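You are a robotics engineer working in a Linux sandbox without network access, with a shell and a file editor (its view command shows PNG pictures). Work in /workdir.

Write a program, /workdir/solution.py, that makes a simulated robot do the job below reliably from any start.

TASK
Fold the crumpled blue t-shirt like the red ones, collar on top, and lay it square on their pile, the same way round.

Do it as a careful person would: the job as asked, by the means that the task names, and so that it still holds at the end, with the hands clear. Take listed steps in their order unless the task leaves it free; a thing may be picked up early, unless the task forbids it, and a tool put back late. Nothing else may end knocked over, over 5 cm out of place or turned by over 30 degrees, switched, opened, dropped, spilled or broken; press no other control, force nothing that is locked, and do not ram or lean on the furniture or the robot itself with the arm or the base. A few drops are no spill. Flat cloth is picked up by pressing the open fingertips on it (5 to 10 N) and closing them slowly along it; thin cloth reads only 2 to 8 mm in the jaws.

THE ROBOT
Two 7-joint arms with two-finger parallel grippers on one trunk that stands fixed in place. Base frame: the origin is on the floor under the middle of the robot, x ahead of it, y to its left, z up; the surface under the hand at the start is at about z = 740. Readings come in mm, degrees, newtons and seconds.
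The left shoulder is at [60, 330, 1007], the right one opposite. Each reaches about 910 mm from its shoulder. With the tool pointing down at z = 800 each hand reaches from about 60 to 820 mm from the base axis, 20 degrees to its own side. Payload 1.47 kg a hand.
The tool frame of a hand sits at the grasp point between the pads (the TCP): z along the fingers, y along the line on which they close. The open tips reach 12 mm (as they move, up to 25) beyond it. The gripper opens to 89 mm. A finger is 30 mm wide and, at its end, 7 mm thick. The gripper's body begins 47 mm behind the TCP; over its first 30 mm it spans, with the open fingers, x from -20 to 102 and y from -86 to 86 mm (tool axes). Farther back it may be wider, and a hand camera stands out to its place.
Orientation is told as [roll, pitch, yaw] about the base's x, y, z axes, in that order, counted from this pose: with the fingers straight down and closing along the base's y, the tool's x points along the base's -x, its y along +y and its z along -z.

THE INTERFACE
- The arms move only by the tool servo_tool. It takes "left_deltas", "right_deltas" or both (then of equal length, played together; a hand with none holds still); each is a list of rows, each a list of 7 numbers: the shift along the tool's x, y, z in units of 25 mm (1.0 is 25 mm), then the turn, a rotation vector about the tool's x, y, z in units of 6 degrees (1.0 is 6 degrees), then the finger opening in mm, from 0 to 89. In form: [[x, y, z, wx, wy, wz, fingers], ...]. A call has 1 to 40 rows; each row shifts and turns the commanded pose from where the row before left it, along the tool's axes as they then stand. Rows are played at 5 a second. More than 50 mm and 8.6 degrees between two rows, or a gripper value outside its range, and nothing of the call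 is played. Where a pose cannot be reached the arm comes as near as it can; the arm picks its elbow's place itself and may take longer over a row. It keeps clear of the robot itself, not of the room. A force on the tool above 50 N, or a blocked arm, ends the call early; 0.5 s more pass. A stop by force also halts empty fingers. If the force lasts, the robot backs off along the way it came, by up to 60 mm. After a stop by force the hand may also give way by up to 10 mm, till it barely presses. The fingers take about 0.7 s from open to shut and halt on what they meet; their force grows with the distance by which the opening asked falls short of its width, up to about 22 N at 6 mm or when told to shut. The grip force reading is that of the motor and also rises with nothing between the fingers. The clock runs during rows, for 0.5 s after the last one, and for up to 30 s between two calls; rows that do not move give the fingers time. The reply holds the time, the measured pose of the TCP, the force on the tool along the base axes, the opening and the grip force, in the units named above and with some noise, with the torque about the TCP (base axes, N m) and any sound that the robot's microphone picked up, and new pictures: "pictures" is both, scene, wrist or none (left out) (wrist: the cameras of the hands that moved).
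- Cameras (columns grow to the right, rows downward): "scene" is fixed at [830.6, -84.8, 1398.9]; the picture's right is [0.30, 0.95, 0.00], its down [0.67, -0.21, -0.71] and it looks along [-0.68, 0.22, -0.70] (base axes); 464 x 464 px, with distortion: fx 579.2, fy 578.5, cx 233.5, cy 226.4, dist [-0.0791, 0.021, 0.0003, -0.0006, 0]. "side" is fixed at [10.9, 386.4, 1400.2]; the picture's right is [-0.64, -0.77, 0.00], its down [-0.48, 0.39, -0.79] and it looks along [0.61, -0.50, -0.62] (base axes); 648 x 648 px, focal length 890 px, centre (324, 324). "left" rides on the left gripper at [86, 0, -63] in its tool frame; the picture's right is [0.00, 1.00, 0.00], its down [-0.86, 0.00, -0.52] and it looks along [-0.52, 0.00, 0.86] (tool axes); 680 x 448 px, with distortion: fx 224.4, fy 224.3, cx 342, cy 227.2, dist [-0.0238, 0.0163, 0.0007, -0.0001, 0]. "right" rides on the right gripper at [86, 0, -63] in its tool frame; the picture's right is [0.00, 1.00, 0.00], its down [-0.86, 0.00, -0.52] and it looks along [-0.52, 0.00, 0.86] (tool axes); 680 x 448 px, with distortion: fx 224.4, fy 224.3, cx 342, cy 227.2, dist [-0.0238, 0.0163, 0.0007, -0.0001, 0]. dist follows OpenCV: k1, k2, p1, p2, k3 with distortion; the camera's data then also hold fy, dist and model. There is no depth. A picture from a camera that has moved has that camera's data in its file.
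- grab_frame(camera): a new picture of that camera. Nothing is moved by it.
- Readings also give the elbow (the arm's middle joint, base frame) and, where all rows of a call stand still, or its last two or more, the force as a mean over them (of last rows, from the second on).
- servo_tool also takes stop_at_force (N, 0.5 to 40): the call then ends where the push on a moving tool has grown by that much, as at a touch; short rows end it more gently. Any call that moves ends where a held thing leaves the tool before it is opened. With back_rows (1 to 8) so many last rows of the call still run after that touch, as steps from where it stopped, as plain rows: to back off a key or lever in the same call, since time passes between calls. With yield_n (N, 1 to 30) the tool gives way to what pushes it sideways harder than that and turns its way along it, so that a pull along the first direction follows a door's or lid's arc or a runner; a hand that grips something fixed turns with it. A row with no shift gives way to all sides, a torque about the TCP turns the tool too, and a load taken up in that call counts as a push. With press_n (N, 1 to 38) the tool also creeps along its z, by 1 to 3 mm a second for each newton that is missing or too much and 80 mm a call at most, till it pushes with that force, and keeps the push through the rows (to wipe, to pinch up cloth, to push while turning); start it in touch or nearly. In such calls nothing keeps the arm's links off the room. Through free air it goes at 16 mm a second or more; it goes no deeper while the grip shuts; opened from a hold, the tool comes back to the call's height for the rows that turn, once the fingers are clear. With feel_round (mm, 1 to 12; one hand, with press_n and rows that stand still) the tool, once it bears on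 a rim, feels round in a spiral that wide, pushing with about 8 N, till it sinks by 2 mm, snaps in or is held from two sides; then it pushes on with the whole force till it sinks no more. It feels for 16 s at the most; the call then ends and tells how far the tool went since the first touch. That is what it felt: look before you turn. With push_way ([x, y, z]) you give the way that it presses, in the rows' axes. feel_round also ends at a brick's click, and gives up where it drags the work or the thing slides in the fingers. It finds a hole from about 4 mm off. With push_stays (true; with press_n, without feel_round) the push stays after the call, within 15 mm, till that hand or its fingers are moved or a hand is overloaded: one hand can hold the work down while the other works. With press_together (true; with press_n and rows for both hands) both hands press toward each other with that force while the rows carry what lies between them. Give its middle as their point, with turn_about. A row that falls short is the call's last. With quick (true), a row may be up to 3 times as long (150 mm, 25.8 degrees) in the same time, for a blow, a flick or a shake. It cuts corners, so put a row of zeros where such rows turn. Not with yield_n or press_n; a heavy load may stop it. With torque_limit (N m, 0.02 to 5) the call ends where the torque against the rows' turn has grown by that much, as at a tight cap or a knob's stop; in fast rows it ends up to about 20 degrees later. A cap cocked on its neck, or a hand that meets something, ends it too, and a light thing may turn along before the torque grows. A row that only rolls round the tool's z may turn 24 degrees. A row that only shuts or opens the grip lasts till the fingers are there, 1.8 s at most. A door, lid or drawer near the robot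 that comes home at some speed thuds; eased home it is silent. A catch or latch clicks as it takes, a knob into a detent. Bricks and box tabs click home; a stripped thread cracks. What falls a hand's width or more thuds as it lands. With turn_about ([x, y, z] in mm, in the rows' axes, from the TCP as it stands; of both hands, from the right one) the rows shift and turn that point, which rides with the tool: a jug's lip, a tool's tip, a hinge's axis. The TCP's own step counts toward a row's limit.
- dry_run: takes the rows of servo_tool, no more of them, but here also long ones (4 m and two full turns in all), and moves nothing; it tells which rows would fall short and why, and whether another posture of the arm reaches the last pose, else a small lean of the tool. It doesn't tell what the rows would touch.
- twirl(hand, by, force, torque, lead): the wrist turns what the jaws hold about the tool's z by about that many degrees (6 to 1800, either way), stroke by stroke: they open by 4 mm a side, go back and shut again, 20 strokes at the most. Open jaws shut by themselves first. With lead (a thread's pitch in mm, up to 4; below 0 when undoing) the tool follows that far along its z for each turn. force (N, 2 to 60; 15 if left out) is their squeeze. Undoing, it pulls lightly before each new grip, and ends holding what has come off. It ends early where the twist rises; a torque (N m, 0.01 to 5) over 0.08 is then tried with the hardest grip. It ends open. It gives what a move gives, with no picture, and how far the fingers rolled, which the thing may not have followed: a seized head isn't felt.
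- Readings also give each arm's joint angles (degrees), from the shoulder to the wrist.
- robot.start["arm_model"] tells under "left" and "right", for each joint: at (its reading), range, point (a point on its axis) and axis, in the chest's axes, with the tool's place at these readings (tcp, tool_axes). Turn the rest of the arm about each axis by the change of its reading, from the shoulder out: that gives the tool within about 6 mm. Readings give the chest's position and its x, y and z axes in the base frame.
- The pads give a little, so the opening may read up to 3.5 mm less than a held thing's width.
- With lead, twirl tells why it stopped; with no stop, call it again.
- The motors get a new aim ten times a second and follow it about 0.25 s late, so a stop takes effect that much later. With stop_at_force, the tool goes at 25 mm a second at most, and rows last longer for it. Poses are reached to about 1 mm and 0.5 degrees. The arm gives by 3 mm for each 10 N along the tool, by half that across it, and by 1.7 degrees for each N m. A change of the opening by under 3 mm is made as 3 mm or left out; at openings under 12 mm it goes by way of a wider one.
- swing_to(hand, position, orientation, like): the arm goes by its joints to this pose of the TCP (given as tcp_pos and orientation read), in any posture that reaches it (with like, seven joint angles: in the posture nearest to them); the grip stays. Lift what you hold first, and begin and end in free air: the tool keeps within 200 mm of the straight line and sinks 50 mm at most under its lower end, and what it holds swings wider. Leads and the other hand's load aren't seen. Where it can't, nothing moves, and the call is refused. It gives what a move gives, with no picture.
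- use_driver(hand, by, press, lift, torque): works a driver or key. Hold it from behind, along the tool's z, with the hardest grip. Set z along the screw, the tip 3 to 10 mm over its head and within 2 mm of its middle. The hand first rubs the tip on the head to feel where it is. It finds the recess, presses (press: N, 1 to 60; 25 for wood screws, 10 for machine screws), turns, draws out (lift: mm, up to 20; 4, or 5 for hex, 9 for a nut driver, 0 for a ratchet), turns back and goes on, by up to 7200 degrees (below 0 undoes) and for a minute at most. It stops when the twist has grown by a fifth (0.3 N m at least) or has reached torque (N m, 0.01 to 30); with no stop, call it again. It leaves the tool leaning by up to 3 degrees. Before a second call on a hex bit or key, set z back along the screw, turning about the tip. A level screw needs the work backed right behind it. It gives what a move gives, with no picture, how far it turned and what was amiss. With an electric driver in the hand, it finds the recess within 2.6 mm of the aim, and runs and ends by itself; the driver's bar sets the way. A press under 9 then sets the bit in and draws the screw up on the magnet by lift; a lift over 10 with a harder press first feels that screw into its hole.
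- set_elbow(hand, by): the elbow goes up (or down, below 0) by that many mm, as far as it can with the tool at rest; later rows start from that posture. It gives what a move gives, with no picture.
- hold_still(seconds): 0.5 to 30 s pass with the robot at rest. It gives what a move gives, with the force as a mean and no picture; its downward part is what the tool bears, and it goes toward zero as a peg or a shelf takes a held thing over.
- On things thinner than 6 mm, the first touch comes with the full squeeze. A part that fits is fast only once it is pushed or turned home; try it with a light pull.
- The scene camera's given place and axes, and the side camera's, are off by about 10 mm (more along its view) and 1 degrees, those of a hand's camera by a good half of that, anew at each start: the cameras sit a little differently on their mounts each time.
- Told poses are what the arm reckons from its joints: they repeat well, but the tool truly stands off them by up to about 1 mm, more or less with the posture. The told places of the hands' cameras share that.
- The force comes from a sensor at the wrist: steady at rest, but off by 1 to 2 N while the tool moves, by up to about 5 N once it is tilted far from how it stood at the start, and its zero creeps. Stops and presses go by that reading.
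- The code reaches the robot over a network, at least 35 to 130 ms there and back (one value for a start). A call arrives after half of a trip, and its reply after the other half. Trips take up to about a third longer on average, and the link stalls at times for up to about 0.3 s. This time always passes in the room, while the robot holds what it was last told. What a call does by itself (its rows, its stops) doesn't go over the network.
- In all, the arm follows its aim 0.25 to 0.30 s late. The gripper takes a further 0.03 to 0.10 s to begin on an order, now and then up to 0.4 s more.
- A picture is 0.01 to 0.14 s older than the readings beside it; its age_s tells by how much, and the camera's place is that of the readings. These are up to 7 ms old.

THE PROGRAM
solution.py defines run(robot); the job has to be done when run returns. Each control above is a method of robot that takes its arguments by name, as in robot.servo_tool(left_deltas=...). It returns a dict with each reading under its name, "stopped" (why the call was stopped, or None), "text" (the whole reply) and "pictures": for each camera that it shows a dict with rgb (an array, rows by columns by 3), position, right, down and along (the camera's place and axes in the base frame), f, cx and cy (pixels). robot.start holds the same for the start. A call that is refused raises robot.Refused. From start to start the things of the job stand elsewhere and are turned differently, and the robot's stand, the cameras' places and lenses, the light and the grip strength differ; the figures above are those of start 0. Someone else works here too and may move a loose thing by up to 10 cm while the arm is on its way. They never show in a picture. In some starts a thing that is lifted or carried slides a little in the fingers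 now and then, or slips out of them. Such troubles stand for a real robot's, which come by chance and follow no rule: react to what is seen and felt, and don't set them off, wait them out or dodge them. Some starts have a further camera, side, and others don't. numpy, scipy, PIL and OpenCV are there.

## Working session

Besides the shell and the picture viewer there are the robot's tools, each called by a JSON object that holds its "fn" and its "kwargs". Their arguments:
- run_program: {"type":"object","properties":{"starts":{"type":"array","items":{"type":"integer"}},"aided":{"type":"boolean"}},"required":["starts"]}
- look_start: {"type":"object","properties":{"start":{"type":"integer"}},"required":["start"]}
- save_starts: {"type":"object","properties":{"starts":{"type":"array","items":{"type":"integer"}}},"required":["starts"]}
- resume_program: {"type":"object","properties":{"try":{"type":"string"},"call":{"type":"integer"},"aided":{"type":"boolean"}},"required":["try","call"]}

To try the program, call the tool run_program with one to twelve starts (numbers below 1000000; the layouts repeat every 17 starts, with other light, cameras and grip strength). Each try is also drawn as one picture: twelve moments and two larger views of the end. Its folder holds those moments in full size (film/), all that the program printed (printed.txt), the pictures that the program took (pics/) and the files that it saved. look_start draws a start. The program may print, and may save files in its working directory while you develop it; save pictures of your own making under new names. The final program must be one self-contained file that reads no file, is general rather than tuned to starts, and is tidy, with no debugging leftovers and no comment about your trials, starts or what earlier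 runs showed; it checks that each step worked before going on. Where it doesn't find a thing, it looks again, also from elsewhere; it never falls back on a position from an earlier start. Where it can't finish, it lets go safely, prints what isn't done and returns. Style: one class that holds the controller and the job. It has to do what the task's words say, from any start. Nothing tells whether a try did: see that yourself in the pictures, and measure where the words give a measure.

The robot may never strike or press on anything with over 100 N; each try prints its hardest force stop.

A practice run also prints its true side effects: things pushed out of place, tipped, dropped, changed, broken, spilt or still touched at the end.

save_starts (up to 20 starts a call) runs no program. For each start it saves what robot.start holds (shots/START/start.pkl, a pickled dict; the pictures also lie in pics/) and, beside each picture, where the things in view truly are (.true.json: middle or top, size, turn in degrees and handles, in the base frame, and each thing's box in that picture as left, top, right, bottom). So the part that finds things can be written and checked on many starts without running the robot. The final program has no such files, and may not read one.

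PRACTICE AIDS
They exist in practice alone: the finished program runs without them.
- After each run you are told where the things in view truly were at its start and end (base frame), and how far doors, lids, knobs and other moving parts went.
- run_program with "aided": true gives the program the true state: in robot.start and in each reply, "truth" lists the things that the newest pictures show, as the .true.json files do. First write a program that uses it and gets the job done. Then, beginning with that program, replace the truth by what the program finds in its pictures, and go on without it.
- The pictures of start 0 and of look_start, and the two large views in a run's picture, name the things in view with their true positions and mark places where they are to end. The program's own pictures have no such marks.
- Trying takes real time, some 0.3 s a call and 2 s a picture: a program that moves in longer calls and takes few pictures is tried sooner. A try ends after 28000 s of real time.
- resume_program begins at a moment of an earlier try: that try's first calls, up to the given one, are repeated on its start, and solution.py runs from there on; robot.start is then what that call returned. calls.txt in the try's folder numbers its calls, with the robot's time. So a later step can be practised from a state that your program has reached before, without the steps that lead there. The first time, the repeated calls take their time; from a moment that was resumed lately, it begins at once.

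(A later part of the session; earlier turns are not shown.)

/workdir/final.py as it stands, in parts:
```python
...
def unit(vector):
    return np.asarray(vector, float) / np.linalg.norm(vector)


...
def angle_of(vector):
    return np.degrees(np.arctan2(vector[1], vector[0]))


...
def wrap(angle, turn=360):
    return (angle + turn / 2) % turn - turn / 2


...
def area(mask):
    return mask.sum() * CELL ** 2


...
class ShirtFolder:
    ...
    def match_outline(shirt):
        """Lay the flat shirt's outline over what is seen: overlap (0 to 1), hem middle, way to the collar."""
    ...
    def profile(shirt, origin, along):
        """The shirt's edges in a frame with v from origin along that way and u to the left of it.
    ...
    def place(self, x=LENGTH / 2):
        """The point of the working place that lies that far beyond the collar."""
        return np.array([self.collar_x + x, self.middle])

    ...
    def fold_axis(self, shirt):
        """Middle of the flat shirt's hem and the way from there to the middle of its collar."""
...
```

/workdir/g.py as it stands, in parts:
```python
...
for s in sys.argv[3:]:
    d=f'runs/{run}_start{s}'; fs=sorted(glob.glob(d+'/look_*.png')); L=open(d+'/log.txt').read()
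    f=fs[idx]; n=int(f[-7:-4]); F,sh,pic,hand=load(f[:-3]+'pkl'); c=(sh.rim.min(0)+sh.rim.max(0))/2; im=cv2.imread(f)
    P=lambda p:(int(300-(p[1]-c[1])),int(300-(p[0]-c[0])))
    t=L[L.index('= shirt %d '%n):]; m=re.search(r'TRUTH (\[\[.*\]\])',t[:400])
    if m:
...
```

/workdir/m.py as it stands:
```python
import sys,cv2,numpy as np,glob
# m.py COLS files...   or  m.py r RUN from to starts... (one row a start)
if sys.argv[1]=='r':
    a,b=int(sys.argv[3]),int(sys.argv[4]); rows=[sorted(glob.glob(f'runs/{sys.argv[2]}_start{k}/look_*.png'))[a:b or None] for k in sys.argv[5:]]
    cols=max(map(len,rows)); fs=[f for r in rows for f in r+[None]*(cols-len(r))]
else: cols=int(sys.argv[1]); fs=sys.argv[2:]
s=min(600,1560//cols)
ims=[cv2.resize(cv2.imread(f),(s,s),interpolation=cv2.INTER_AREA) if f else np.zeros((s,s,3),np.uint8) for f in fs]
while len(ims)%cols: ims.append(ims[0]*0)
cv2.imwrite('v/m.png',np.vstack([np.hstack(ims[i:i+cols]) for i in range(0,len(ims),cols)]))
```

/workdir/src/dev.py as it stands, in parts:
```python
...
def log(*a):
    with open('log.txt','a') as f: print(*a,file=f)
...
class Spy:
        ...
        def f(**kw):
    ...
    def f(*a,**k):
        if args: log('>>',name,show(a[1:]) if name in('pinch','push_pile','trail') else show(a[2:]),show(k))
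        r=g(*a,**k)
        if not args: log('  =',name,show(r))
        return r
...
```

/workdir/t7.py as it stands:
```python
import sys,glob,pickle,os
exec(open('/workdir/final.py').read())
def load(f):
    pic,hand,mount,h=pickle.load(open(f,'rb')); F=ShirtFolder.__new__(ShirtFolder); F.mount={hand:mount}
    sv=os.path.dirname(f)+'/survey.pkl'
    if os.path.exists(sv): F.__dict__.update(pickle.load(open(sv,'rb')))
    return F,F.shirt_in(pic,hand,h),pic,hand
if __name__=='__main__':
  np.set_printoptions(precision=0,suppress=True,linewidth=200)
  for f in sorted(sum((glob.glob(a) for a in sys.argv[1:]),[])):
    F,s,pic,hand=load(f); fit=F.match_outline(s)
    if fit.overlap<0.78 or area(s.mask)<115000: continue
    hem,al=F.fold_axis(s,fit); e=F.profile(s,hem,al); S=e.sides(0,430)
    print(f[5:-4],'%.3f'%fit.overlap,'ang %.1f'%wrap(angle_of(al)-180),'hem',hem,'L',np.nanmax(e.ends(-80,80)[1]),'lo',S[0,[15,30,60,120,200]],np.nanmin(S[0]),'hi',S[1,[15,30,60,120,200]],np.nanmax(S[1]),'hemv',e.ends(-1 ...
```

```bash
cd /workdir && for s in 415 417; do echo == $s; tail -8 runs/017_start$s/log.txt | cut -c1-250; done; for s in 409 422 428 434; do ls runs/017_start$s/look_*.png | tail -5; done > /tmp/l; python3 m.py 5 $(cat /tmp/l)
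```

```text
== 415
   TRUTH [[475, 231, 742], [302, 133, 756], [280, -84, 741], [609, -13, 745], [388, -140, 742]] 0.65 796.0
  = match_outline (overlap=0.68 hem=325,248 along=0.275,-0.961)
>> lay_by_tips [False] 
>> pinch [l:(edge=272,169 out=-0.723,0.691) r:(edge=253,-135 out=-0.644,-0.765)] 
80 t=218.4 re=2673 n6 l 272,169,840 o4,0,-134 F0,-0,-1 w48.5| r 254,-135,841 o-4,-0,140 F0,0,0 w47.6| 
  = find_edge 275,166
  = find_edge 253,-135
END 218.4
== 417
   TRUTH [[316, 118, 741], [459, -1, 750], [705, 237, 746], [319, 412, 690], [527, 426, 742]] 0.77 774.0
  = match_outline (overlap=0.778 hem=345,50.5 along=0.507,0.862)
>> lay_by_hem [] 
>> pinch [l:(edge=321,82.5 out=-0.968,-0.251) r:(edge=466,-10.1 out=0.251,-0.968) 54] 
126 t=331.8 re=4103 n6 l 320,84,840 o-3,0,104 F0,-0,0 w54.1| r 466,-11,841 o-3,0,-166 F0,-0,0 w54.1| 
  = find_edge 328,84.3
  = find_edge 465,-6.25
END 331.8
```

View /workdir/v/m.png

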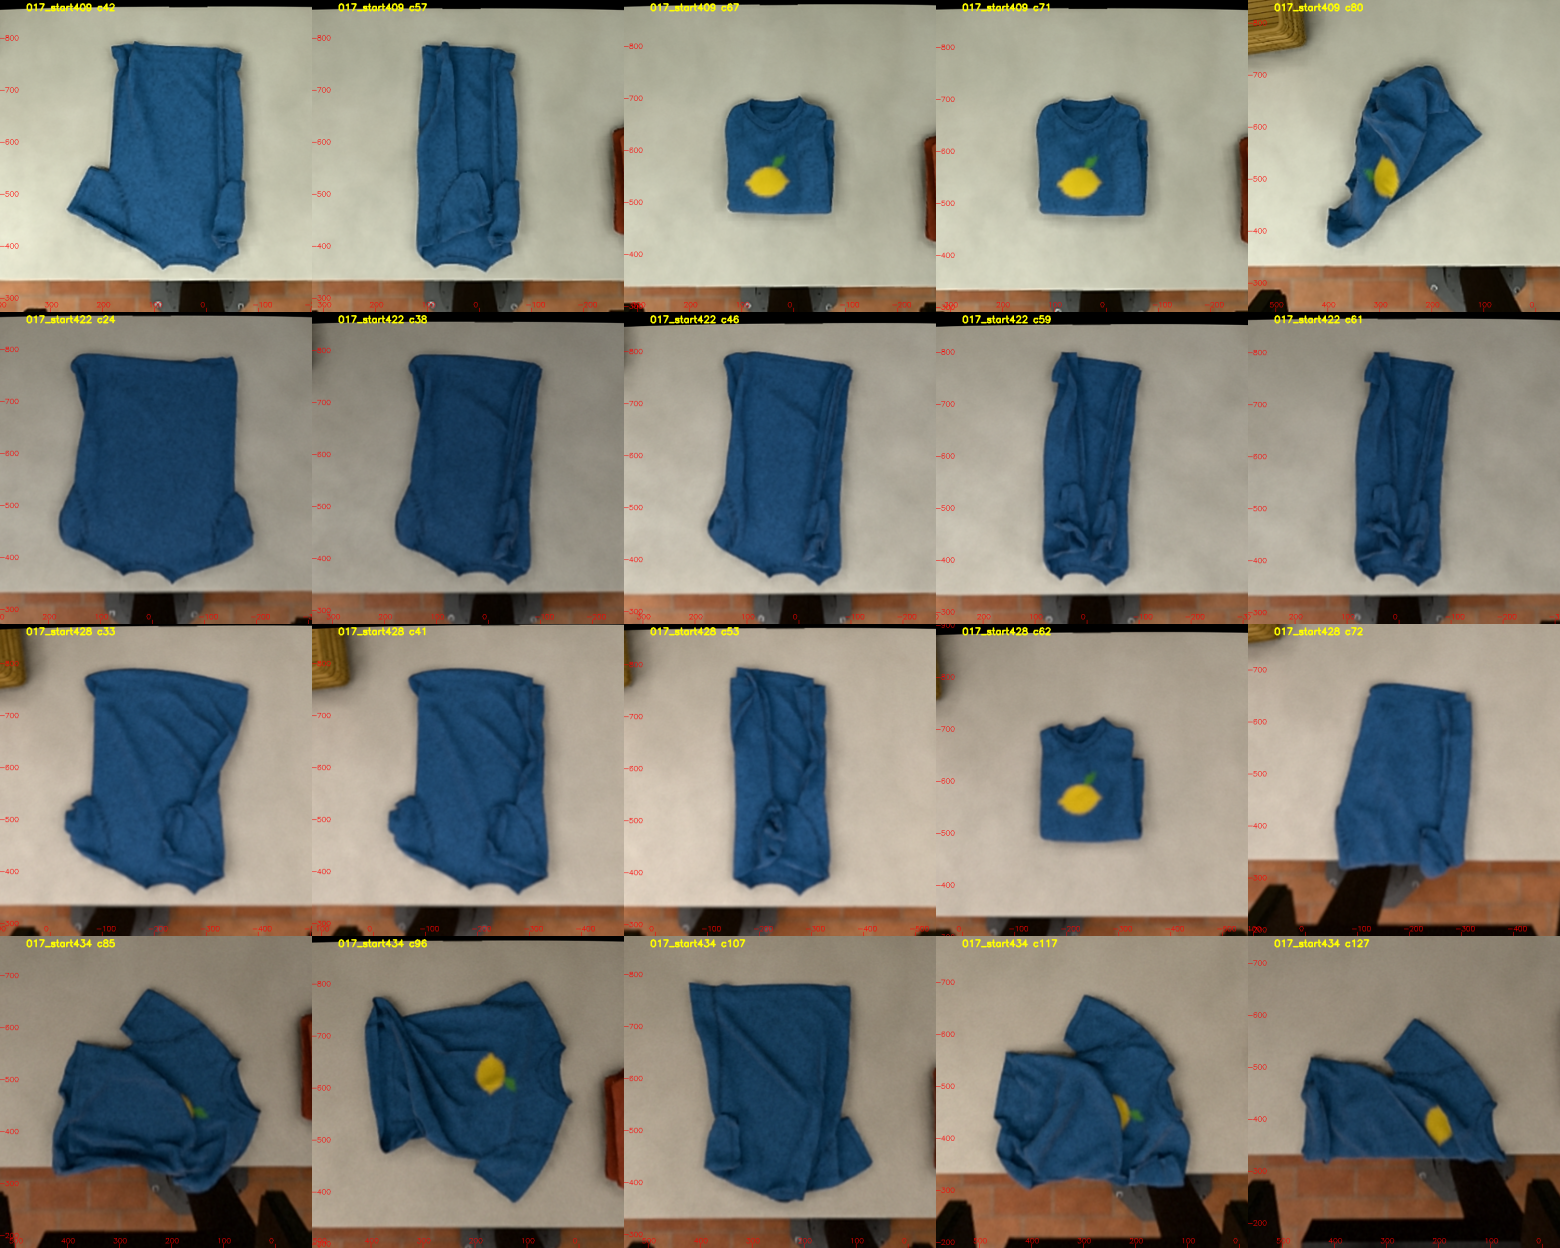

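```bash
cd /workdir && awk '/= shirt 67/{c++} c>=1{print}' runs/017_start409/log.txt | cut -c1-230 | grep -v -E "print_in|J grab" | head -60; echo; awk '/= shirt 61/{c++} c>=1{print}' runs/017_start422/log.txt | cut -c1-230 | grep -v -E "print_in|J grab" | head -24; grep -h -B3 -A1 -E "force of|over 50|N;" runs/017_start41{0,4}/log.txt | grep -v "as was asked" | cut -c1-330 | head -60
```

```text
  = shirt 67 (centre=586,26.5 face_up=True whole=True) area 42444.0
   TRUTH [[666, 55, 749], [659, -56, 758], [602, -71, 766], [533, 56, 749], [699, 37, 742]] 0.3 779.0
  = strip_frame [480,25.2 1,0.00552]
  = untidiness 24.8
>> lay_by_tips [] 
>> pinch [l:(edge=691,101 out=1,0.00552) r:(edge=687,-48.6 out=1,0.00552)] 
68 t=167.2 re=1714 n7 l 704,131,839 o4,3,92 F3,33,-1 w48.0| r 702,-74,843 o-3,3,-91 F-2,-33,3 w48.4| 
69 t=169.3 re=1716 n6 l 504,-12,1188 o-2,14,177 F-1,0,0 w88.8| r 396,-316,1039 o3,-0,-178 F-1,0,1 w88.4| 
70 t=170.4 re=1718 n2 l 521,29,1187 o-0,14,180 F-0,0,-0 w88.8| r 399,-343,1024 o-0,-0,-180 F-0,-1,-0 w88.4| 
  = shirt 71 (centre=586,26.9 face_up=True whole=True) area 44044.0
   TRUTH [[666, 55, 749], [659, -56, 758], [602, -71, 766], [533, 56, 749], [699, 37, 742]] 0.3 779.0
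  = match_outline (overlap=0.306 hem=369,26.9 along=1,0)
  = lies_ready False
  = match_outline (overlap=0.306 hem=369,26.9 along=1,0)
>> lay_by_tips [True] 
>> pinch [l:(edge=685,116 out=0.768,0.641) r:(edge=481,-69.1 out=-0.718,-0.696)] 
72 t=173.8 re=1725 n6 l 685,117,840 o4,-0,130 F0,0,-1 w47.6| r 482,-70,841 o-4,0,134 F-0,0,1 w48.4| 
  = find_edge 686,117
  = find_edge 483,-67
73 t=175.7 re=1742 n6 l 686,116,767 o4,0,130 F-1,0,3 w48.0| r 486,-65,768 o-4,-0,134 F0,0,7 w49.2| 
74 t=182.7 re=1927 n6 l 669,102,769 o4,0,130 F1,-0,6 w3.6| r 503,-49,771 o-4,0,134 F-2,-2,12 w4.0| 
75 t=187.1 re=2056 n18 l 579,123,1248 o0,14,158 F0,0,0 w3.6| r 515,-66,1246 o-0,8,-150 F-0,0,-0 w3.6| 
76 t=189.5 re=2115 n33 l 591,154,1247 o-0,15,158 F-0,-1,-0 w3.6| r 505,-99,1246 o-0,8,-150 F0,1,-0 w3.6| stopped in row 9 (right hand): the force
77 t=195.1 re=2211 n20 l 428,361,903 o0,0,-176 F1,-0,-0 w3.6| r 644,249,909 o0,34,-135 F-1,1,0 w3.6| 
78 t=196.6 re=2231 n4 l 428,360,973 o0,0,-176 F0,0,-0 w39.6| r 644,248,978 o-0,36,-136 F-0,0,0 w39.6| 
79 t=199.6 re=2236 n7 l 522,211,1187 o0,14,-180 F-0,0,-0 w88.8| r 400,-342,1024 o0,0,-180 F-0,0,1 w88.8| 
  = shirt 80 (centre=560,262 face_up=True whole=True) area 48044.0
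   TRUTH [[598, 119, 742], [716, 225, 742], [682, 299, 741], [400, 362, 741], [463, 357, 742]] 0.34 817.0
  = match_outline (overlap=0.335 hem=473,481 along=0.364,-0.931)
>> lay_by_tips [True] 
>> pinch [l:(edge=374,392 out=-0.813,0.582) r:(edge=715,197 out=0.908,-0.419)] 
81 t=202.3 re=2243 n4 l 401,397,1026 o-0,-0,180 F0,-0,-0 w88.8| r 400,-342,1024 o0,0,180 F-0,0,0 w88.8| 
  J swing_to 82 -37,-28,21,132,10,75,-21 | -2,-27,-0,133,-0,74,-2
83 t=208.1 re=2251 n8 l 374,391,840 o3,0,-125 F-0,-0,-0 w48.0| r 714,190,851 o-4,44,-116 F1,-1,3 w48.4| 
  = find_edge 391,380
  = find_edge 712,199
84 t=210.0 re=2269 n6 l 394,379,767 o4,0,-126 F-0,-1,6 w48.8| r 708,195,768 o-5,44,-116 F-2,-1,8 w48.8| 
85 t=212.5 re=2322 n6 l 414,366,770 o4,0,-125 F-3,2,13 w7.6| r 687,204,771 o-5,44,-117 F-0,-1,9 w4.8| 
86 t=217.8 re=2432 n19 l 501,161,1246 o0,0,159 F-0,-0,-1 w7.2| r 595,-103,1241 o-0,16,-157 F-0,1,-0 w4.4| 
87 t=221.1 re=2506 n25 l 482,211,1246 o0,0,159 F0,-1,-1 w7.2| r 614,-154,1241 o0,16,-157 F-1,2,-0 w4.4| stopped in row 13 (right hand): the forc
88 t=226.4 re=2576 n19 l 362,244,904 o-0,0,164 F-0,-1,-1 w7.2| r 362,-129,905 o0,0,-147 F-0,1,0 w4.4| 
89 t=227.9 re=2599 n4 l 361,244,974 o-0,0,164 F-0,0,-1 w40.0| r 361,-130,976 o0,0,-146 F-0,0,0 w39.6| 
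90 t=230.2 re=2645 n4 l 521,57,1187 o-0,14,180 F0,-0,-0 w88.8| r 400,-340,1025 o0,0,-180 F-0,0,0 w88.4| 
92 t=232.8 re=2666 n4 l 520,358,1187 o0,14,180 F-0,0,0 w88.8| r 399,-343,1025 o0,0,-180 F-0,0,0 w88.4| 
94 t=234.6 re=2681 n4 l 400,398,1024 o0,0,180 F0,0,-0 w88.8| r 522,-242,1189 o0,14,180 F-0,0,0 w88.4| 
96 t=237.4 re=2710 n5 l 374,58,1188 o0,14,180 F0,-0,-0 w88.8| r 402,-341,1024 o0,0,180 F0,0,0 w88.4| 
98 t=240.1 re=2743 n4 l 634,59,1184 o0,18,-180 F0,0,-0 w88.8| r 399,-342,1025 o-0,0,180 F-0,0,0 w88.4| 
END 240.1

  = shirt 61 (centre=579,-4.74 face_up=False whole=True) area 67244.0
   TRUTH [[790, 42, 773], [765, -97, 762], [421, -34, 762], [471, 49, 770], [373, 8, 744]] 0.46 782.0
  = match_outline (overlap=0.468 hem=765,-109 along=-0.865,0.502)
  = lies_ready False
  = match_outline (overlap=0.468 hem=765,-109 along=-0.865,0.502)
>> lay_by_tips [False] 
>> pinch [l:(edge=377,68.5 out=-0.892,0.451) r:(edge=789,52.3 out=0.928,0.372)] 
62 t=158.6 re=1553 n8 l 377,68,842 o-4,0,63 F0,-0,0 w48.4| r 788,24,846 o-4,40,-120 F0,-0,-0 w48.4| 
  = find_edge 380,67.2
  = find_edge 791,53.1
63 t=160.4 re=1568 n6 l 381,66,766 o-4,-0,63 F-1,0,3 w48.4| r 789,26,770 o-4,40,-120 F0,-0,2 w48.4| 
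64 t=161.3 re=1582 n1 l 381,66,766 o-4,-0,63 F-0,0,4 w48.4| r 789,26,770 o-4,40,-120 F1,1,3 w48.4| 
65 t=168.3 re=1679 n6 l 402,54,769 o-4,0,63 F-1,-0,8 w4.0| r 768,38,772 o-4,40,-120 F1,1,5 w4.4| 
66 t=173.8 re=1769 n23 l 495,150,1246 o-0,0,158 F-0,-0,-0 w3.2| r 600,-156,1248 o-0,16,-162 F0,0,-0 w4.0| 
67 t=176.3 re=1800 n20 l 482,185,1245 o-0,0,158 F0,-1,-0 w3.2| r 612,-190,1248 o0,17,-162 F0,0,-0 w4.0| stopped in row 9 (right hand): the force
68 t=177.6 re=1816 n13 l 481,191,1245 o0,0,158 F1,-2,-0 w3.2| r 615,-196,1248 o0,17,-162 F-0,2,0 w4.0| stopped in row 4 (right hand): the force
69 t=182.0 re=1873 n19 l 358,227,905 o-0,0,161 F-0,-2,-0 w3.6| r 359,-170,904 o0,0,-152 F1,2,-0 w4.0| 
70 t=184.2 re=1961 n4 l 359,227,975 o-0,-0,161 F0,-0,0 w39.6| r 358,-167,972 o0,-0,-151 F1,-0,0 w40.0| 
71 t=186.4 re=2005 n5 l 520,31,1189 o0,14,-180 F-1,-0,0 w88.8| r 400,-370,1024 o-0,0,-180 F0,0,0 w88.4| 
73 t=189.6 re=2056 n5 l 400,370,1024 o0,0,-180 F-0,-0,0 w88.8| r 399,-371,1024 o-0,0,-180 F1,-0,0 w88.4| 
  J swing_to 74 -6,-26,-0,133,-0,74,-6 | -7,-27,0,133,0,74,-7
75 t=193.4 re=2125 n3 l 519,330,1189 o0,14,-180 F-0,-0,0 w88.8| r 400,-370,1024 o0,-0,180 F1,-0,0 w88.4| 
77 t=195.2 re=2161 n4 l 399,370,1025 o0,0,-180 F-0,-0,0 w88.8| r 520,-270,1188 o0,14,-180 F1,0,0 w88.4| 
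79 t=197.8 re=2198 n5 l 370,31,1188 o-0,14,180 F-0,-0,0 w88.8| r 401,-369,1025 o0,0,-180 F0,-0,0 w88.4| 
```

```bash
cd /workdir && grep -h -B4 -A1 -E "stopped in row [0-9]+ \([a-z ]*\): the force on" runs/017_start41{0,4}/log.txt | grep -v print_in | awk 'length>0' | cut -c1-300 | grep -B4 -A1 -E "limit|50 N|exceed|too" | head -70; R=runs/017_start; python3 m.py 6 ${R}413/look_{073,086,099,108,119,126}.png ${R}414/look_{049,061,074,087,094,116}.png ${R}410/look_{075,084,094,106,119,131}.png ${R}411/look_{072,084,095,106,115,125}.png
```

```text
  = find_edge 418,-196
  = find_edge 707,-128
27 t=69.3 re=717 n6 l 697,-127,768 o-4,20,152 F1,-0,1 w48.4| r 425,-195,767 o-4,16,-177 F0,0,-0 w47.6| 
28 t=70.3 re=728 n1 l 696,-128,768 o-4,20,152 F-0,0,4 w48.4| r 426,-197,766 o-3,16,-178 F-4,-3,11 w48.8| 
29 t=71.5 re=745 n6 l 698,-122,769 o-4,20,152 F-0,1,3 w24.0| r 429,-199,768 o-2,15,-178 F1,0,3 w39.2| stopped in row 3 (right hand): the force on the tool passed its limit at 56 N (the readings are from after the stop); the commanded pose is now the measured one
30 t=73.2 re=758 n4 l 698,-123,839 o-4,20,152 F0,0,0 w40.0| r 427,-200,837 o-2,16,-178 F0,-0,0 w39.2| 
--
  = find_edge 377,-170
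  = find_edge 688,-115
89 t=251.3 re=2605 n6 l 681,-114,768 o-3,16,151 F1,-1,3 w48.8| r 384,-170,768 o-4,16,-179 F-0,-0,1 w47.9| 
90 t=252.1 re=2613 n1 l 681,-114,768 o-3,16,151 F-1,0,5 w48.8| r 384,-170,767 o-4,16,-179 F-5,-3,13 w48.8| 
91 t=253.2 re=2627 n6 l 682,-111,769 o-3,16,151 F-1,-0,5 w24.0| r 385,-169,767 o-3,15,-179 F0,-1,2 w50.3| stopped in row 3 (right hand): the force on the tool passed its limit at 56 N (the readings are from after the stop); the commanded pose is now the measured one
92 t=255.7 re=2648 n4 l 682,-112,838 o-3,16,151 F-0,-1,1 w40.0| r 385,-169,836 o-2,15,-179 F-0,-1,-0 w40.0| 
--
  = find_edge 686,-119
96 t=262.4 re=2683 n6 l 678,-120,767 o-3,16,150 F-1,0,5 w48.5| r 382,-174,768 o-4,16,-180 F-1,-0,1 w48.5| 
97 t=263.3 re=2698 n1 l 678,-120,767 o-3,16,150 F-0,-0,5 w48.5| r 383,-174,766 o-4,16,180 F-8,-4,19 w50.3| 
98 t=264.1 re=2708 n1 l 677,-121,767 o-3,16,150 F-3,0,7 w48.8| r 383,-174,766 o-3,15,-180 F-8,-3,19 w50.3| 
99 t=265.2 re=2721 n6 l 679,-120,769 o-3,16,150 F-1,0,3 w24.0| r 385,-174,767 o-3,14,179 F-0,-1,2 w49.6| stopped in row 3 (right hand): the force on the tool passed its limit at 62 N (the readings are from after the stop); the commanded pose is now the measured one
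100 t=267.1 re=2735 n4 l 679,-119,837 o-3,16,150 F-0,-1,1 w40.0| r 384,-173,836 o-2,15,180 F-0,0,-0 w39.6| 
--
  = find_edge 377,-178
  = find_edge 688,-125
104 t=274.6 re=2761 n6 l 680,-124,768 o-4,16,150 F0,-0,3 w47.9| r 384,-177,768 o-4,16,180 F-0,-0,1 w48.5| 
105 t=275.5 re=2775 n1 l 680,-124,768 o-4,16,150 F-0,0,4 w47.9| r 384,-177,767 o-4,16,180 F-5,-2,12 w49.6| 
106 t=276.5 re=2795 n6 l 681,-122,769 o-3,16,150 F-1,-1,4 w24.5| r 386,-176,766 o-3,15,179 F0,-2,5 w51.7| stopped in row 3 (right hand): the force on the tool passed its limit at 66 N (the readings are from after the stop); the commanded pose is now the measured one
107 t=279.2 re=2823 n4 l 681,-122,834 o-3,16,150 F-0,-0,1 w39.6| r 385,-176,836 o-3,15,179 F-0,-0,0 w39.6| 
--
  = find_edge 383,-181
  = find_edge 689,-129
111 t=286.8 re=2847 n6 l 678,-130,768 o-3,20,150 F-2,0,6 w48.8| r 390,-180,768 o-4,16,180 F0,-0,1 w48.5| 
112 t=287.7 re=2856 n1 l 678,-130,768 o-4,20,150 F-1,0,6 w48.8| r 390,-180,766 o-4,16,180 F-6,-3,14 w49.6| 
113 t=288.9 re=2871 n6 l 680,-128,769 o-3,20,150 F-1,-0,4 w23.6| r 393,-179,768 o-3,14,179 F0,-1,4 w43.5| stopped in row 3 (right hand): the force on the tool passed its limit at 60 N (the readings are from after the stop); the commanded pose is now the measured one
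114 t=292.0 re=2895 n4 l 679,-127,839 o-3,20,150 F-0,-0,1 w40.0| r 392,-180,836 o-3,14,180 F-0,-0,-0 w40.0| 
```

View /workdir/v/m.png

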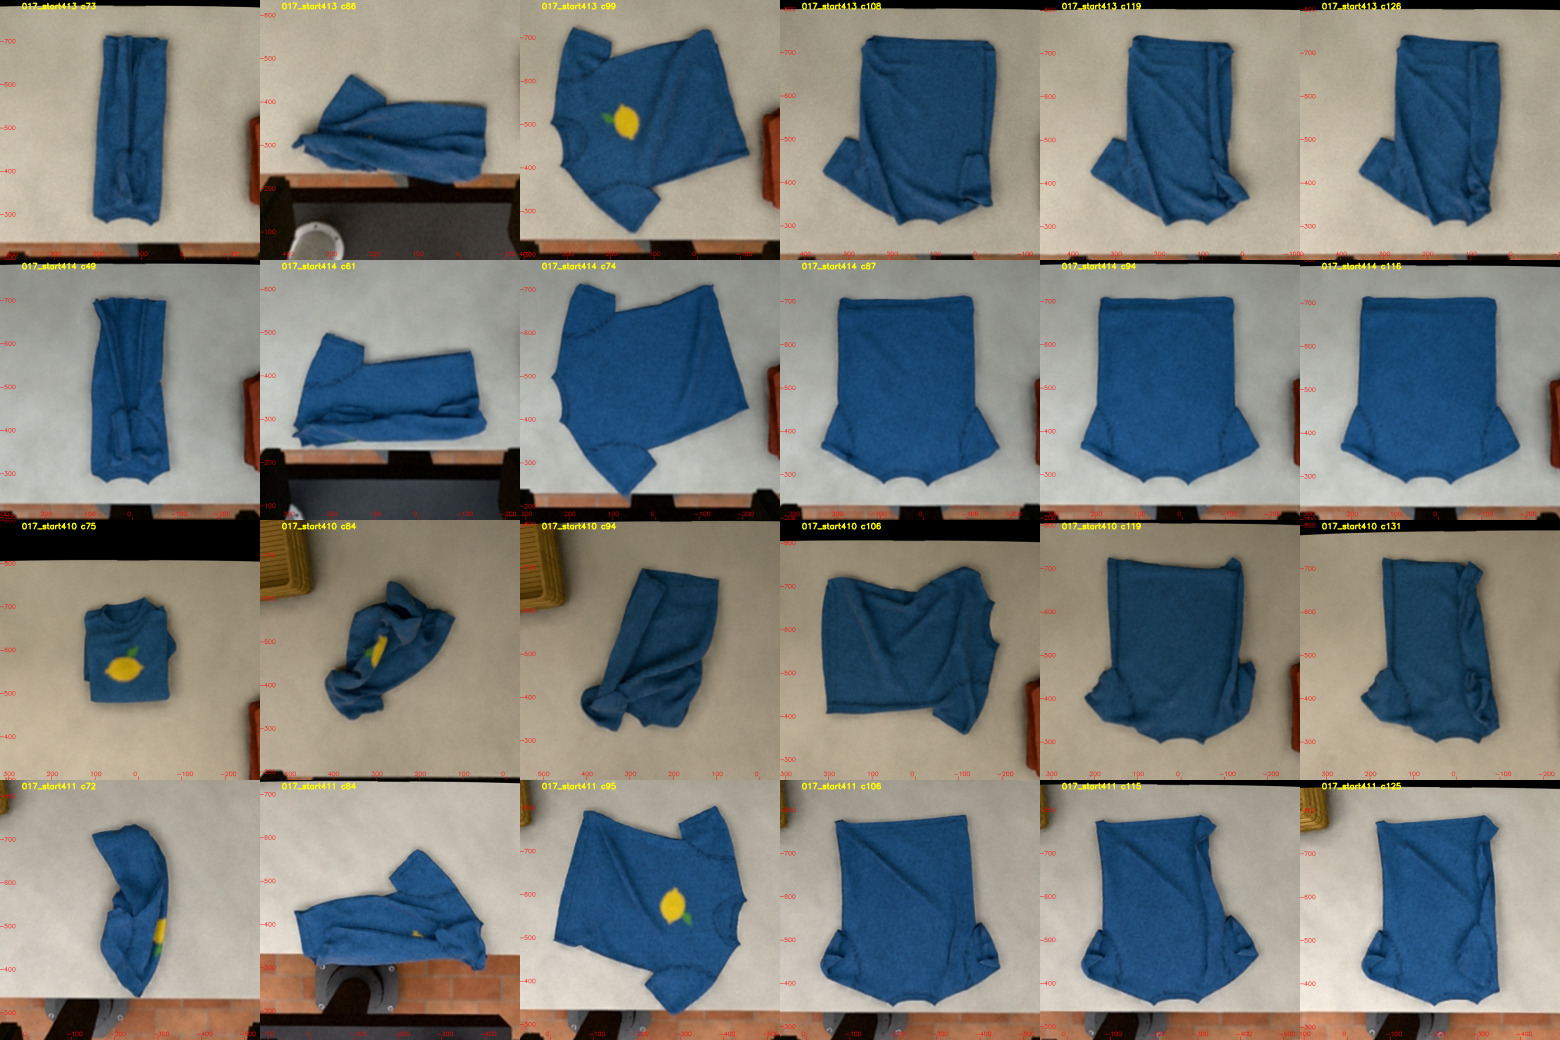

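```bash
cd /workdir && cat > h.py <<'E'
# h.py COLS RUN start:call ... : looks with true corners
import sys,cv2,numpy as np,re
from t7 import *
C=int(sys.argv[1]); run=sys.argv[2]; ims=[]
for a in sys.argv[3:]:
    s,n=a.split(':'); n=int(n); d=f'runs/{run}_start{s}'; L=open(d+'/log.txt').read(); f=f'{d}/look_{n:03d}.png'
    F,sh,pic,hand=load(f[:-3]+'pkl'); c=(sh.rim.min(0)+sh.rim.max(0))/2; im=np.clip(255*(cv2.imread(f)/255.)**0.7*1.15,0,255).astype(np.uint8)
    P=lambda p:(int(300-(p[1]-c[1])),int(300-(p[0]-c[0])))
    t=L[L.index('= shirt %d '%n):]; m=re.search(r'TRUTH (\[\[.*\]\])',t[:400])
    if m:
        for k,p in enumerate(eval(m.group(1))): cv2.circle(im,P(p),5,(0,255,255),2); cv2.putText(im,str(p[2]-740),(P(p)[0]+6,P(p)[1]),0,.6,(0,0,255),2)
    im=im[40:560,40:560].copy(); cv2.putText(im,a+' %.2f'%F.match_outline(sh).overlap,(4,20),0,.8,(0,0,255),2); ims.append(cv2.resize(im,(1560//C,1560//C),interpolation=cv2.INTER_AREA))
while len(ims)%C: ims.append(ims[0]*0)
cv2.imwrite('v/m.png',np.vstack([np.hstack(ims[i:i+C]) for i in range(0,len(ims),C)]))
E
python3 h.py 4 017 413:48 434:25 414:87 410:25 411:25 419:25 428:24 413:37
```

```text
(no output)
```

View /workdir/v/m.png

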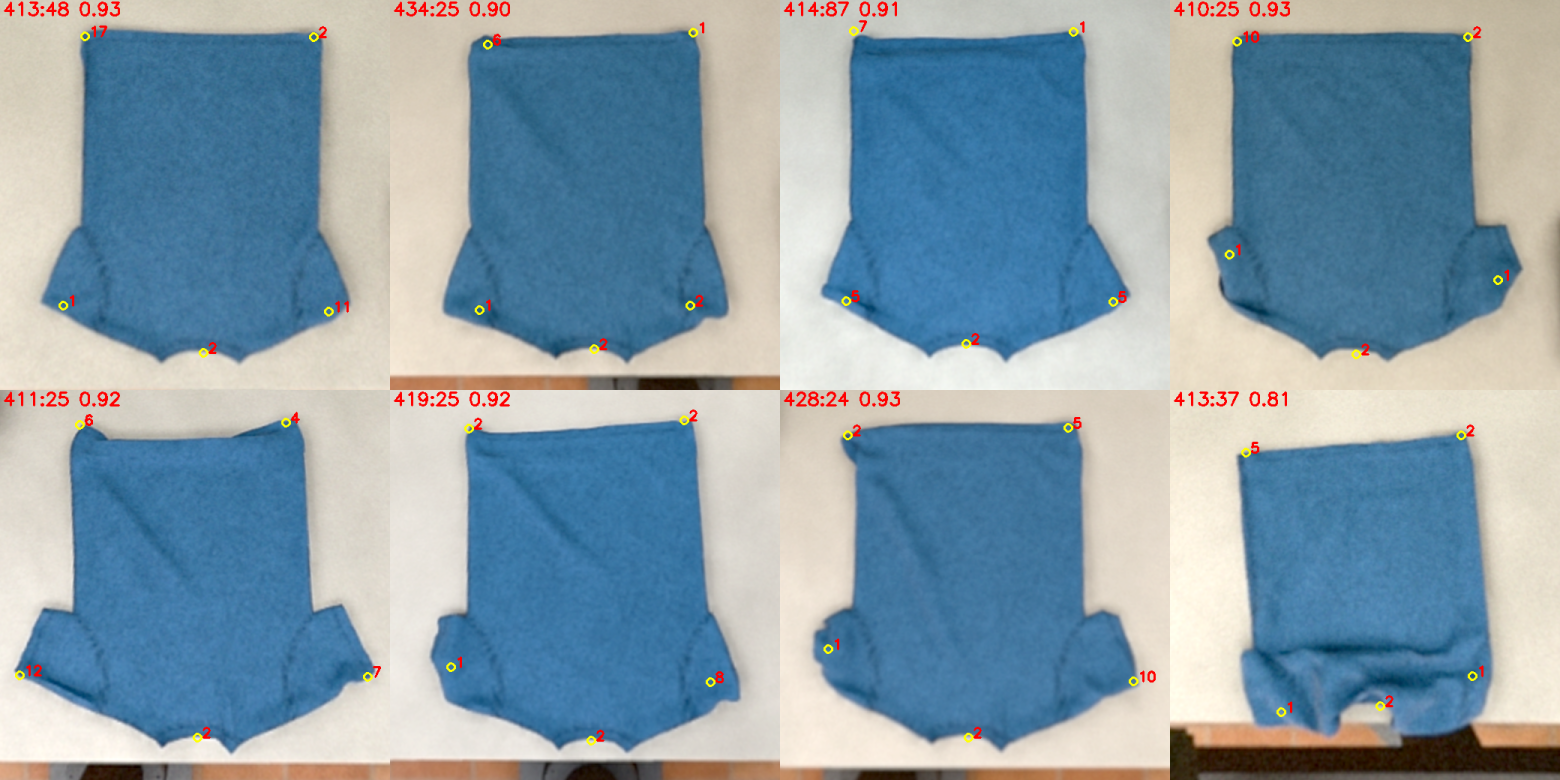

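```bash
cd /workdir && for s in 413; do echo == $s; awk '/fold_sides/{c++} c>=1{print} /strip_frame/{exit}' runs/017_start$s/log.txt | cut -c1-200 | grep -v -E "print_in|match_out|J grab"; grep "^survey" runs/017_start4*/log.txt | cut -c1-150; done; cat > t13.py <<'E'
# widths of strips along their length
from t7 import *
import re
np.set_printoptions(precision=0,suppress=True,linewidth=200)
for d in sorted(glob.glob(f'runs/{sys.argv[1]}_start*')):
    L=open(d+'/log.txt').read()
    for m in re.finditer(r'= shirt (\d+) [^\n]*\n(?:(?!= shirt)[^\n]*\n){0,5}?  = strip_frame \[(\S+) (\S+)\]',L):
        hem,al=np.array(eval(m.group(2)),float),unit(eval(m.group(3)))
        if al[0]>0: continue
        F,s,pic,hand=load(f'{d}/look_{int(m.group(1)):03d}.pkl'); e=F.profile(s,hem,al); S=e.sides(0,430)[:,[15,50,100,150,200,250,300,350,385]]
        print(d[-3:],m.group(1),'W',S[1]-S[0],'mid',S.mean(0),'L',e.ends(-80,80)[1].max(),'pile %.0f %.0f'%(F.pile.length,F.pile.width))
E
python3 t13.py 017; python3 t13.py 016
```

```text
== 413
>> fold_sides [] 
  = fold_axis [712,123 -1,0.0134]
>> pinch [r:(edge=375,-69 out=-0.0134,-1 end=378,111) l:(edge=688,-36.2 out=-0.0134,-1 end=689,69.8)] 
49 t=137.7 re=1349 n6 l 678,-33,847 o-4,4,149 F1,0,2 w47.9| r 381,-69,845 o-3,16,179 F-0,0,-0 w47.9| 
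  = find_edge 375,-71
  = find_edge 688,-32.2
50 t=139.6 re=1360 n6 l 675,-32,765 o-3,4,149 F-2,1,5 w48.5| r 382,-70,769 o-4,16,179 F-0,-0,3 w47.9| 
51 t=146.6 re=1469 n6 l 689,-11,767 o-4,4,149 F0,-0,7 w3.6| r 383,-46,772 o-4,16,179 F-0,-1,7 w3.6| 
52 t=149.0 re=1503 n8 l 686,82,776 o30,19,154 F-2,0,1 w3.2| r 365,101,789 o-29,30,171 F1,-0,-1 w3.6| 
53 t=150.5 re=1524 n4 l 683,116,849 o30,20,154 F-0,0,0 w26.0| 
54 t=152.7 re=1550 n7 l 401,548,1024 o0,0,180 F0,-0,0 w88.7| 
55 t=155.0 re=1585 n8 r 370,125,778 o36,15,-176 F-0,1,1 w3.2| 
56 t=156.7 re=1602 n5 r 356,158,849 o36,15,-176 F-1,1,-0 w26.4| 
57 t=159.4 re=1607 n6 l 442,127,1187 o0,14,180 F0,-0,0 w88.7| r 400,-241,1025 o0,0,-180 F-0,0,-0 w88.7| 
  = shirt 58 (centre=498,169 face_up=False whole=True) area 100932.0
   TRUTH [[711, 277, 749], [702, 87, 754], [339, 116, 754], [352, 307, 741], [287, 121, 742]] 0.69 779.0
  = lies_ready False
>> pinch [l:(edge=380,332 out=0.0134,1 end=378,134) r:(edge=692,281 out=0.0134,1 end=690,173)] 
59 t=162.9 re=1614 n7 l 388,330,844 o4,16,180 F0,-0,0 w47.6| r 668,266,842 o5,56,-138 F-0,0,-1 w48.5| 
  = find_edge 380,327
  = find_edge 692,281
60 t=165.3 re=1628 n6 l 387,326,768 o4,16,180 F-0,-0,4 w47.6| r 667,267,767 o5,56,-138 F0,0,0 w48.5| 
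61 t=166.1 re=1637 n1 l 387,326,768 o4,16,180 F-0,0,4 w47.9| r 667,267,767 o5,56,-138 F-1,-0,2 w48.5| 
62 t=166.9 re=1646 n1 l 387,326,768 o4,16,180 F0,0,3 w47.9| r 667,267,767 o5,56,-138 F-1,-1,3 w48.5| 
63 t=174.0 re=1762 n6 l 388,301,770 o4,16,180 F0,-1,7 w4.1| r 682,248,768 o5,56,-138 F-0,-1,4 w4.1| 
64 t=177.2 re=1815 n9 l 364,145,796 o29,31,-172 F1,0,1 w4.1| r 674,160,778 o0,56,-141 F-1,-0,-1 w3.6| 
65 t=178.8 re=1849 n4 r 635,128,836 o0,56,-141 F-0,-0,-1 w25.7| 
66 t=181.5 re=1929 n7 r 401,-292,1025 o-0,0,180 F0,0,0 w88.7| 
67 t=183.7 re=2000 n8 l 371,120,785 o-36,15,174 F1,-0,1 w4.1| 
68 t=185.3 re=2033 n5 l 355,86,857 o-36,15,175 F1,-0,0 w26.0| 
69 t=189.0 re=2039 n5 l 400,497,1025 o-0,0,-180 F0,-0,0 w88.7| r 400,-242,1024 o0,0,-180 F-0,-0,0 w88.7| 
  J swing_to 70 -19,-19,-6,127,-2,72,-24 | 84,29,-95,104,-150,-80,163
  J swing_to 71 -19,-19,-6,127,-2,72,-24 | 14,-25,0,132,0,73,14
72 t=201.7 re=2069 n5 l 440,126,1187 o0,14,180 F0,-0,0 w88.7| r 400,-242,1024 o-0,0,180 F-0,0,0 w88.7| 
  = shirt 73 (centre=497,124 face_up=False whole=True) area 63424.0
   TRUTH [[706, 131, 771], [703, 88, 754], [341, 117, 753], [344, 139, 769], [289, 125, 742]] 0.44 798.0
  = lies_ready False
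  = strip_frame [709,113 -0.998,0.0553]
runs/017_start409/log.txt:survey m:28 p:(centre=527,-344 angle=1.51e-14 length=214 width=176) t:331 f:1 c:361 s:0
runs/017_start410/log.txt:survey m:27.3 p:(centre=377,-345 angle=-2.04e-14 length=218 width=178) t:181 f:1 c:295 s:0
runs/017_start411/log.txt:survey m:-236 p:(centre=524,-746 angle=2.02e-14 length=216 width=176) t:330 f:1 c:360 s:0
runs/017_start413/log.txt:survey m:128 p:(centre=421,-244 angle=-1.84e-14 length=214 width=176) t:227 f:1 c:295 s:0
runs/017_start414/log.txt:survey m:28.4 p:(centre=427,-344 angle=3.11e-15 length=214 width=178) t:231 f:1 c:295 s:0
runs/017_start415/log.txt:survey m:0 p:(centre=473,-392 angle=2.22e-15 length=214 width=178) t:279 f:1 c:309 s:0
runs/017_start416/log.txt:survey m:129 p:(centre=474,-243 angle=1.15e-14 length=212 width=176) t:274 f:1 c:304 s:0
runs/017_start417/log.txt:survey m:227 p:(centre=527,-145 angle=1.19 length=215 width=178) t:335 f:1 c:365 s:0
runs/017_start419/log.txt:survey m:0 p:(centre=572,-397 angle=1.22 length=213 width=178) t:378 f:1 c:408 s:0
runs/017_start422/log.txt:survey m:0 p:(centre=526,-444 angle=9.77e-15 length=216 width=178) t:330 f:1 c:360 s:0
runs/017_start428/log.txt:survey m:-235 p:(centre=525,-745 angle=-7.99e-15 length=214 width=176) t:329 f:1 c:359 s:0
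runs/017_start434/log.txt:survey m:227 p:(centre=527,-145 angle=1.33e-15 length=214 width=176) t:331 f:1 c:361 s:0
409 57 W [175. 167. 179. 187. 189. 185. 191. 189. 179.] mid [ 2. -2. -0.  0. -0. -0.  2. -0. -6.] L 428.0 pile 214 176
410 59 W [163. 155. 163. 165. 167. 167. 171. 179. 185.] mid [-0.  4.  0. -2. -2. -0.  2.  2.  2.] L 429.0 pile 218 178
410 147 W [166. 142. 154. 171. 176. 181. 185. 195. 171.] mid [-6.  4. -1. -4. -2. -0.  0.  2. 12.] L 414.0 pile 218 178
411 52 W [196. 167. 167. 177. 183. 184. 183. 183. 170.] mid [-2. -4.  0.  2.  2.  1.  0. -2.  1.] L 418.0 pile 216 176
411 144 W [168. 160. 171. 183. 187. 191. 195. 197. 197.] mid [-3. -1. -2.  2.  0.  2.  0. -4. -4.] L 425.0 pile 216 176
413 73 W [145. 143. 147. 151. 152. 151. 151. 155. 153.] mid [-0.  0.  2.  0. -1. -0.  0.  2.  0.] L 429.0 pile 214 176
413 140 W [148. 152. 163. 166. 166. 162. 159. 163. 166.] mid [-8. -3.  2.  3.  3.  1. -2. -2.  1.] L 420.0 pile 214 176
414 49 W [165. 147. 147. 157. 159. 163. 169. 177. 179.] mid [-2.  6.  2. -2. -6. -2.  0.  4.  6.] L 425.0 pile 214 178
414 129 W [220. 213. 219. 223. 230. 227. 261. 285. 233.] mid [  4.   6.   0.  -4.  -7.  -8.   4.  12. -14.] L 431.0 pile 214 178
417 54 W [183. 177. 173. 169. 171. 171. 171. 175. 179.] mid [-0.  0. -0. -2. -0.  2.  0. -2.  4.] L 427.0 pile 215 178
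419 52 W [196. 177. 157. 166. 167. 167. 171. 173. 171.] mid [-9.  0. -4.  0.  0.  0.  0. -0.  2.] L 426.0 pile 213 178
422 59 W [162. 151. 156. 165. 165. 160. 158. 161. 159.] mid [ 4.  6.  2. -4. -4. -2.  0.  4.  6.] L 428.0 pile 216 178
428 53 W [154. 180. 177. 173. 173. 171. 175. 183. 179.] mid [-11.   1.  -2.   2.   2.   0.   2.  -0.  -4.] L 426.0 pile 214 176
434 55 W [161. 170. 177. 181. 175. 173. 173. 176. 175.] mid [ 4.  3.  0. -4. -2. -2.  0.  2.  2.] L 428.0 pile 214 176
222 53 W [129. 165. 167. 169. 173. 175. 179. 185. 113.] mid [-16.   0.   0.  -0.  -0.  -2.   0.   0.  -2.] L 398.0 pile 216 176
240 48 W [143. 153. 165. 171. 173. 173. 181. 195. 199.] mid [ 2.  2.  0. -0. -2. -2.  2.  0.  2.] L 428.0 pile 218 176
313 53 W [170. 175. 163. 161. 159. 160. 163. 167. 160.] mid [-2. -2.  2.  0. -2. -3.  0.  2.  0.] L 426.0 pile 216 178
354 50 W [159. 163. 167. 173. 177. 177. 181. 187. 191.] mid [ 4.  2.  2. -2. -2.  0.  0.  2.  2.] L 434.0 pile 216 178
373 47 W [159. 157. 165. 169. 169. 162. 171. 177. 173.] mid [ 0.  2.  0. -2. -2.  2. -0. -0.  2.] L 430.0 pile 214 176
```

```bash
cd /workdir && mkdir -p old/src017 && cp src/* old/src017/ && cat > t14.py <<'E'
from t7 import *
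np.set_printoptions(precision=0,suppress=True,linewidth=200)
for f in sorted(sum((glob.glob(a) for a in sys.argv[1:]),[])):
    F,s,pic,hand=load(f)
    if area(s.mask)<112000 or s.face_up: continue
    fit=F.match_outline(s)
    if fit.along[0]>-0.9: continue
    hem,al=F.fold_axis(s); e=F.profile(s,hem,al); W=np.diff(e.sides(40,200),axis=0)[0]
    print(f[5:-4],'%.3f'%fit.overlap,'area %d'%(area(s.mask)/1000),'ang %.1f'%wrap(angle_of(al)-180),'hem',hem-F.place(432),'L',e.ends(-80,80)[1].max(),'W',W.min(),np.median(W),'hemv',np.abs(e.ends(-115,115)[0]).max(),'slv',np.abs(e.sides(250,340)).max(1))
E
python3 t14.py 'runs/017_*/look_*.pkl' 'runs/016_*/look_0[0-4]*.pkl'
```

```text
016_start204/look_025 0.906 area 131 ang 1.9 hem [-16.   6.] L 420.0 W 312.0 317.0 hemv 13.0 slv [209. 180.]
016_start204/look_038 0.907 area 132 ang 0.8 hem [ 3. -5.] L 435.0 W 307.0 315.0 hemv 21.0 slv [209. 168.]
016_start222/look_026 0.929 area 135 ang -1.1 hem [-4. -4.] L 436.0 W 309.0 311.0 hemv 8.0 slv [187. 215.]
016_start240/look_025 0.940 area 136 ang -0.7 hem [-6. -7.] L 433.0 W 311.0 315.0 hemv 2.0 slv [210. 203.]
016_start259/look_025 0.897 area 129 ang 0.2 hem [-23.  -2.] L 415.0 W 293.0 305.0 hemv 10.0 slv [209. 194.]
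016_start259/look_037 0.882 area 127 ang 1.4 hem [-2.  8.] L 431.0 W 281.0 299.0 hemv 7.0 slv [205. 193.]
016_start277/look_025 0.886 area 127 ang 4.0 hem [-21.   6.] L 420.0 W 309.0 312.0 hemv 17.0 slv [181. 184.]
016_start277/look_036 0.846 area 122 ang 1.9 hem [-9.  4.] L 438.0 W 267.0 277.0 hemv 17.0 slv [187. 173.]
016_start295/look_024 0.908 area 130 ang -3.1 hem [-7.  4.] L 429.0 W 294.0 298.0 hemv 16.0 slv [194. 208.]
016_start295/look_035 0.866 area 126 ang 1.6 hem [2. 3.] L 441.0 W 278.0 289.0 hemv 12.0 slv [190. 169.]
016_start313/look_025 0.893 area 129 ang -1.6 hem [-14.   1.] L 426.0 W 309.0 311.0 hemv 8.0 slv [191. 187.]
016_start338/look_025 0.878 area 126 ang 0.6 hem [-7.  0.] L 429.0 W 285.0 295.0 hemv 15.0 slv [180. 194.]
016_start338/look_037 0.900 area 130 ang -0.6 hem [-0. -0.] L 437.0 W 289.0 303.0 hemv 9.0 slv [183. 186.]
016_start354/look_025 0.947 area 138 ang -0.1 hem [-9.  2.] L 437.0 W 303.0 308.0 hemv 6.0 slv [228. 199.]
016_start373/look_025 0.922 area 135 ang -1.4 hem [-10.  -6.] L 434.0 W 297.0 301.0 hemv 6.0 slv [206. 227.]
016_start384/look_024 0.792 area 114 ang -3.7 hem [-18.  -9.] L 423.0 W 254.0 259.0 hemv 12.0 slv [145. 197.]
016_start384/look_033 0.804 area 115 ang -5.1 hem [ -7. -26.] L 429.0 W 254.0 260.0 hemv 7.0 slv [149. 185.]
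017_start409/look_026 0.902 area 131 ang -0.6 hem [-8.  1.] L 437.0 W 291.0 299.0 hemv 7.0 slv [237. 167.]
017_start410/look_025 0.935 area 137 ang 3.1 hem [-7.  9.] L 435.0 W 313.0 316.0 hemv 6.0 slv [197. 215.]
017_start410/look_032 0.935 area 138 ang 3.7 hem [-7. 10.] L 434.0 W 313.0 316.0 hemv 7.0 slv [199. 223.]
017_start410/look_119 0.875 area 126 ang 2.9 hem [-21. -10.] L 409.0 W 295.0 307.0 hemv 21.0 slv [218. 175.]
017_start411/look_025 0.916 area 138 ang 3.8 hem [-27.  16.] L 419.0 W 309.0 312.0 hemv 17.0 slv [244. 231.]
017_start411/look_033 0.827 area 120 ang 9.0 hem [-28.  57.] L 423.0 W 244.0 253.0 hemv 31.0 slv [229. 221.]
017_start411/look_106 0.920 area 133 ang 3.8 hem [-16.  13.] L 428.0 W 297.0 300.0 hemv 4.0 slv [211. 198.]
017_start411/look_115 0.844 area 121 ang 8.3 hem [-16.  47.] L 430.0 W 247.0 252.0 hemv 15.0 slv [201. 204.]
017_start413/look_024 0.872 area 126 ang 2.4 hem [-23.   2.] L 409.0 W 305.0 311.0 hemv 13.0 slv [204. 185.]
017_start413/look_037 0.814 area 117 ang 11.8 hem [-122.   70.] L 407.0 W 309.0 314.0 hemv 14.0 slv [194. 144.]
017_start413/look_048 0.926 area 139 ang -0.8 hem [-15.  -6.] L 437.0 W 313.0 315.0 hemv 3.0 slv [203. 194.]
017_start413/look_108 0.894 area 130 ang -3.9 hem [  3. -20.] L 430.0 W 303.0 309.0 hemv 5.0 slv [227. 160.]
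017_start414/look_022 0.932 area 137 ang 1.2 hem [-18.  -5.] L 434.0 W 311.0 315.0 hemv 6.0 slv [205. 203.]
017_start414/look_087 0.915 area 133 ang 1.5 hem [-22.  15.] L 429.0 W 311.0 313.0 hemv 3.0 slv [200. 204.]
017_start414/look_094 0.917 area 133 ang 0.7 hem [-21.  10.] L 428.0 W 309.0 311.0 hemv 3.0 slv [198. 209.]
017_start414/look_102 0.919 area 134 ang 0.3 hem [-18.   5.] L 427.0 W 309.0 311.0 hemv 2.0 slv [198. 211.]
017_start414/look_109 0.923 area 134 ang 0.4 hem [-17.   1.] L 427.0 W 309.0 313.0 hemv 2.0 slv [200. 209.]
017_start414/look_116 0.919 area 134 ang 0.1 hem [-17.  -4.] L 427.0 W 309.0 313.0 hemv 3.0 slv [201. 210.]
017_start415/look_026 0.896 area 128 ang -0.4 hem [-16.  10.] L 431.0 W 283.0 289.0 hemv 7.0 slv [189. 206.]
017_start416/look_026 0.859 area 124 ang 1.5 hem [-6.  8.] L 430.0 W 281.0 287.0 hemv 11.0 slv [170. 191.]
017_start417/look_026 0.917 area 133 ang 1.5 hem [-12.   3.] L 430.0 W 299.0 301.0 hemv 10.0 slv [235. 188.]
017_start419/look_025 0.921 area 135 ang 4.4 hem [-16.  14.] L 431.0 W 303.0 310.0 hemv 4.0 slv [217. 187.]
017_start422/look_024 0.886 area 127 ang -1.0 hem [-11. -14.] L 427.0 W 289.0 297.0 hemv 8.0 slv [188. 184.]
017_start428/look_024 0.929 area 135 ang 1.7 hem [2. 4.] L 434.0 W 299.0 301.0 hemv 5.0 slv [213. 216.]
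017_start434/look_025 0.904 area 131 ang 2.8 hem [-9. 11.] L 433.0 W 305.0 307.0 hemv 3.0 slv [197. 176.]
```

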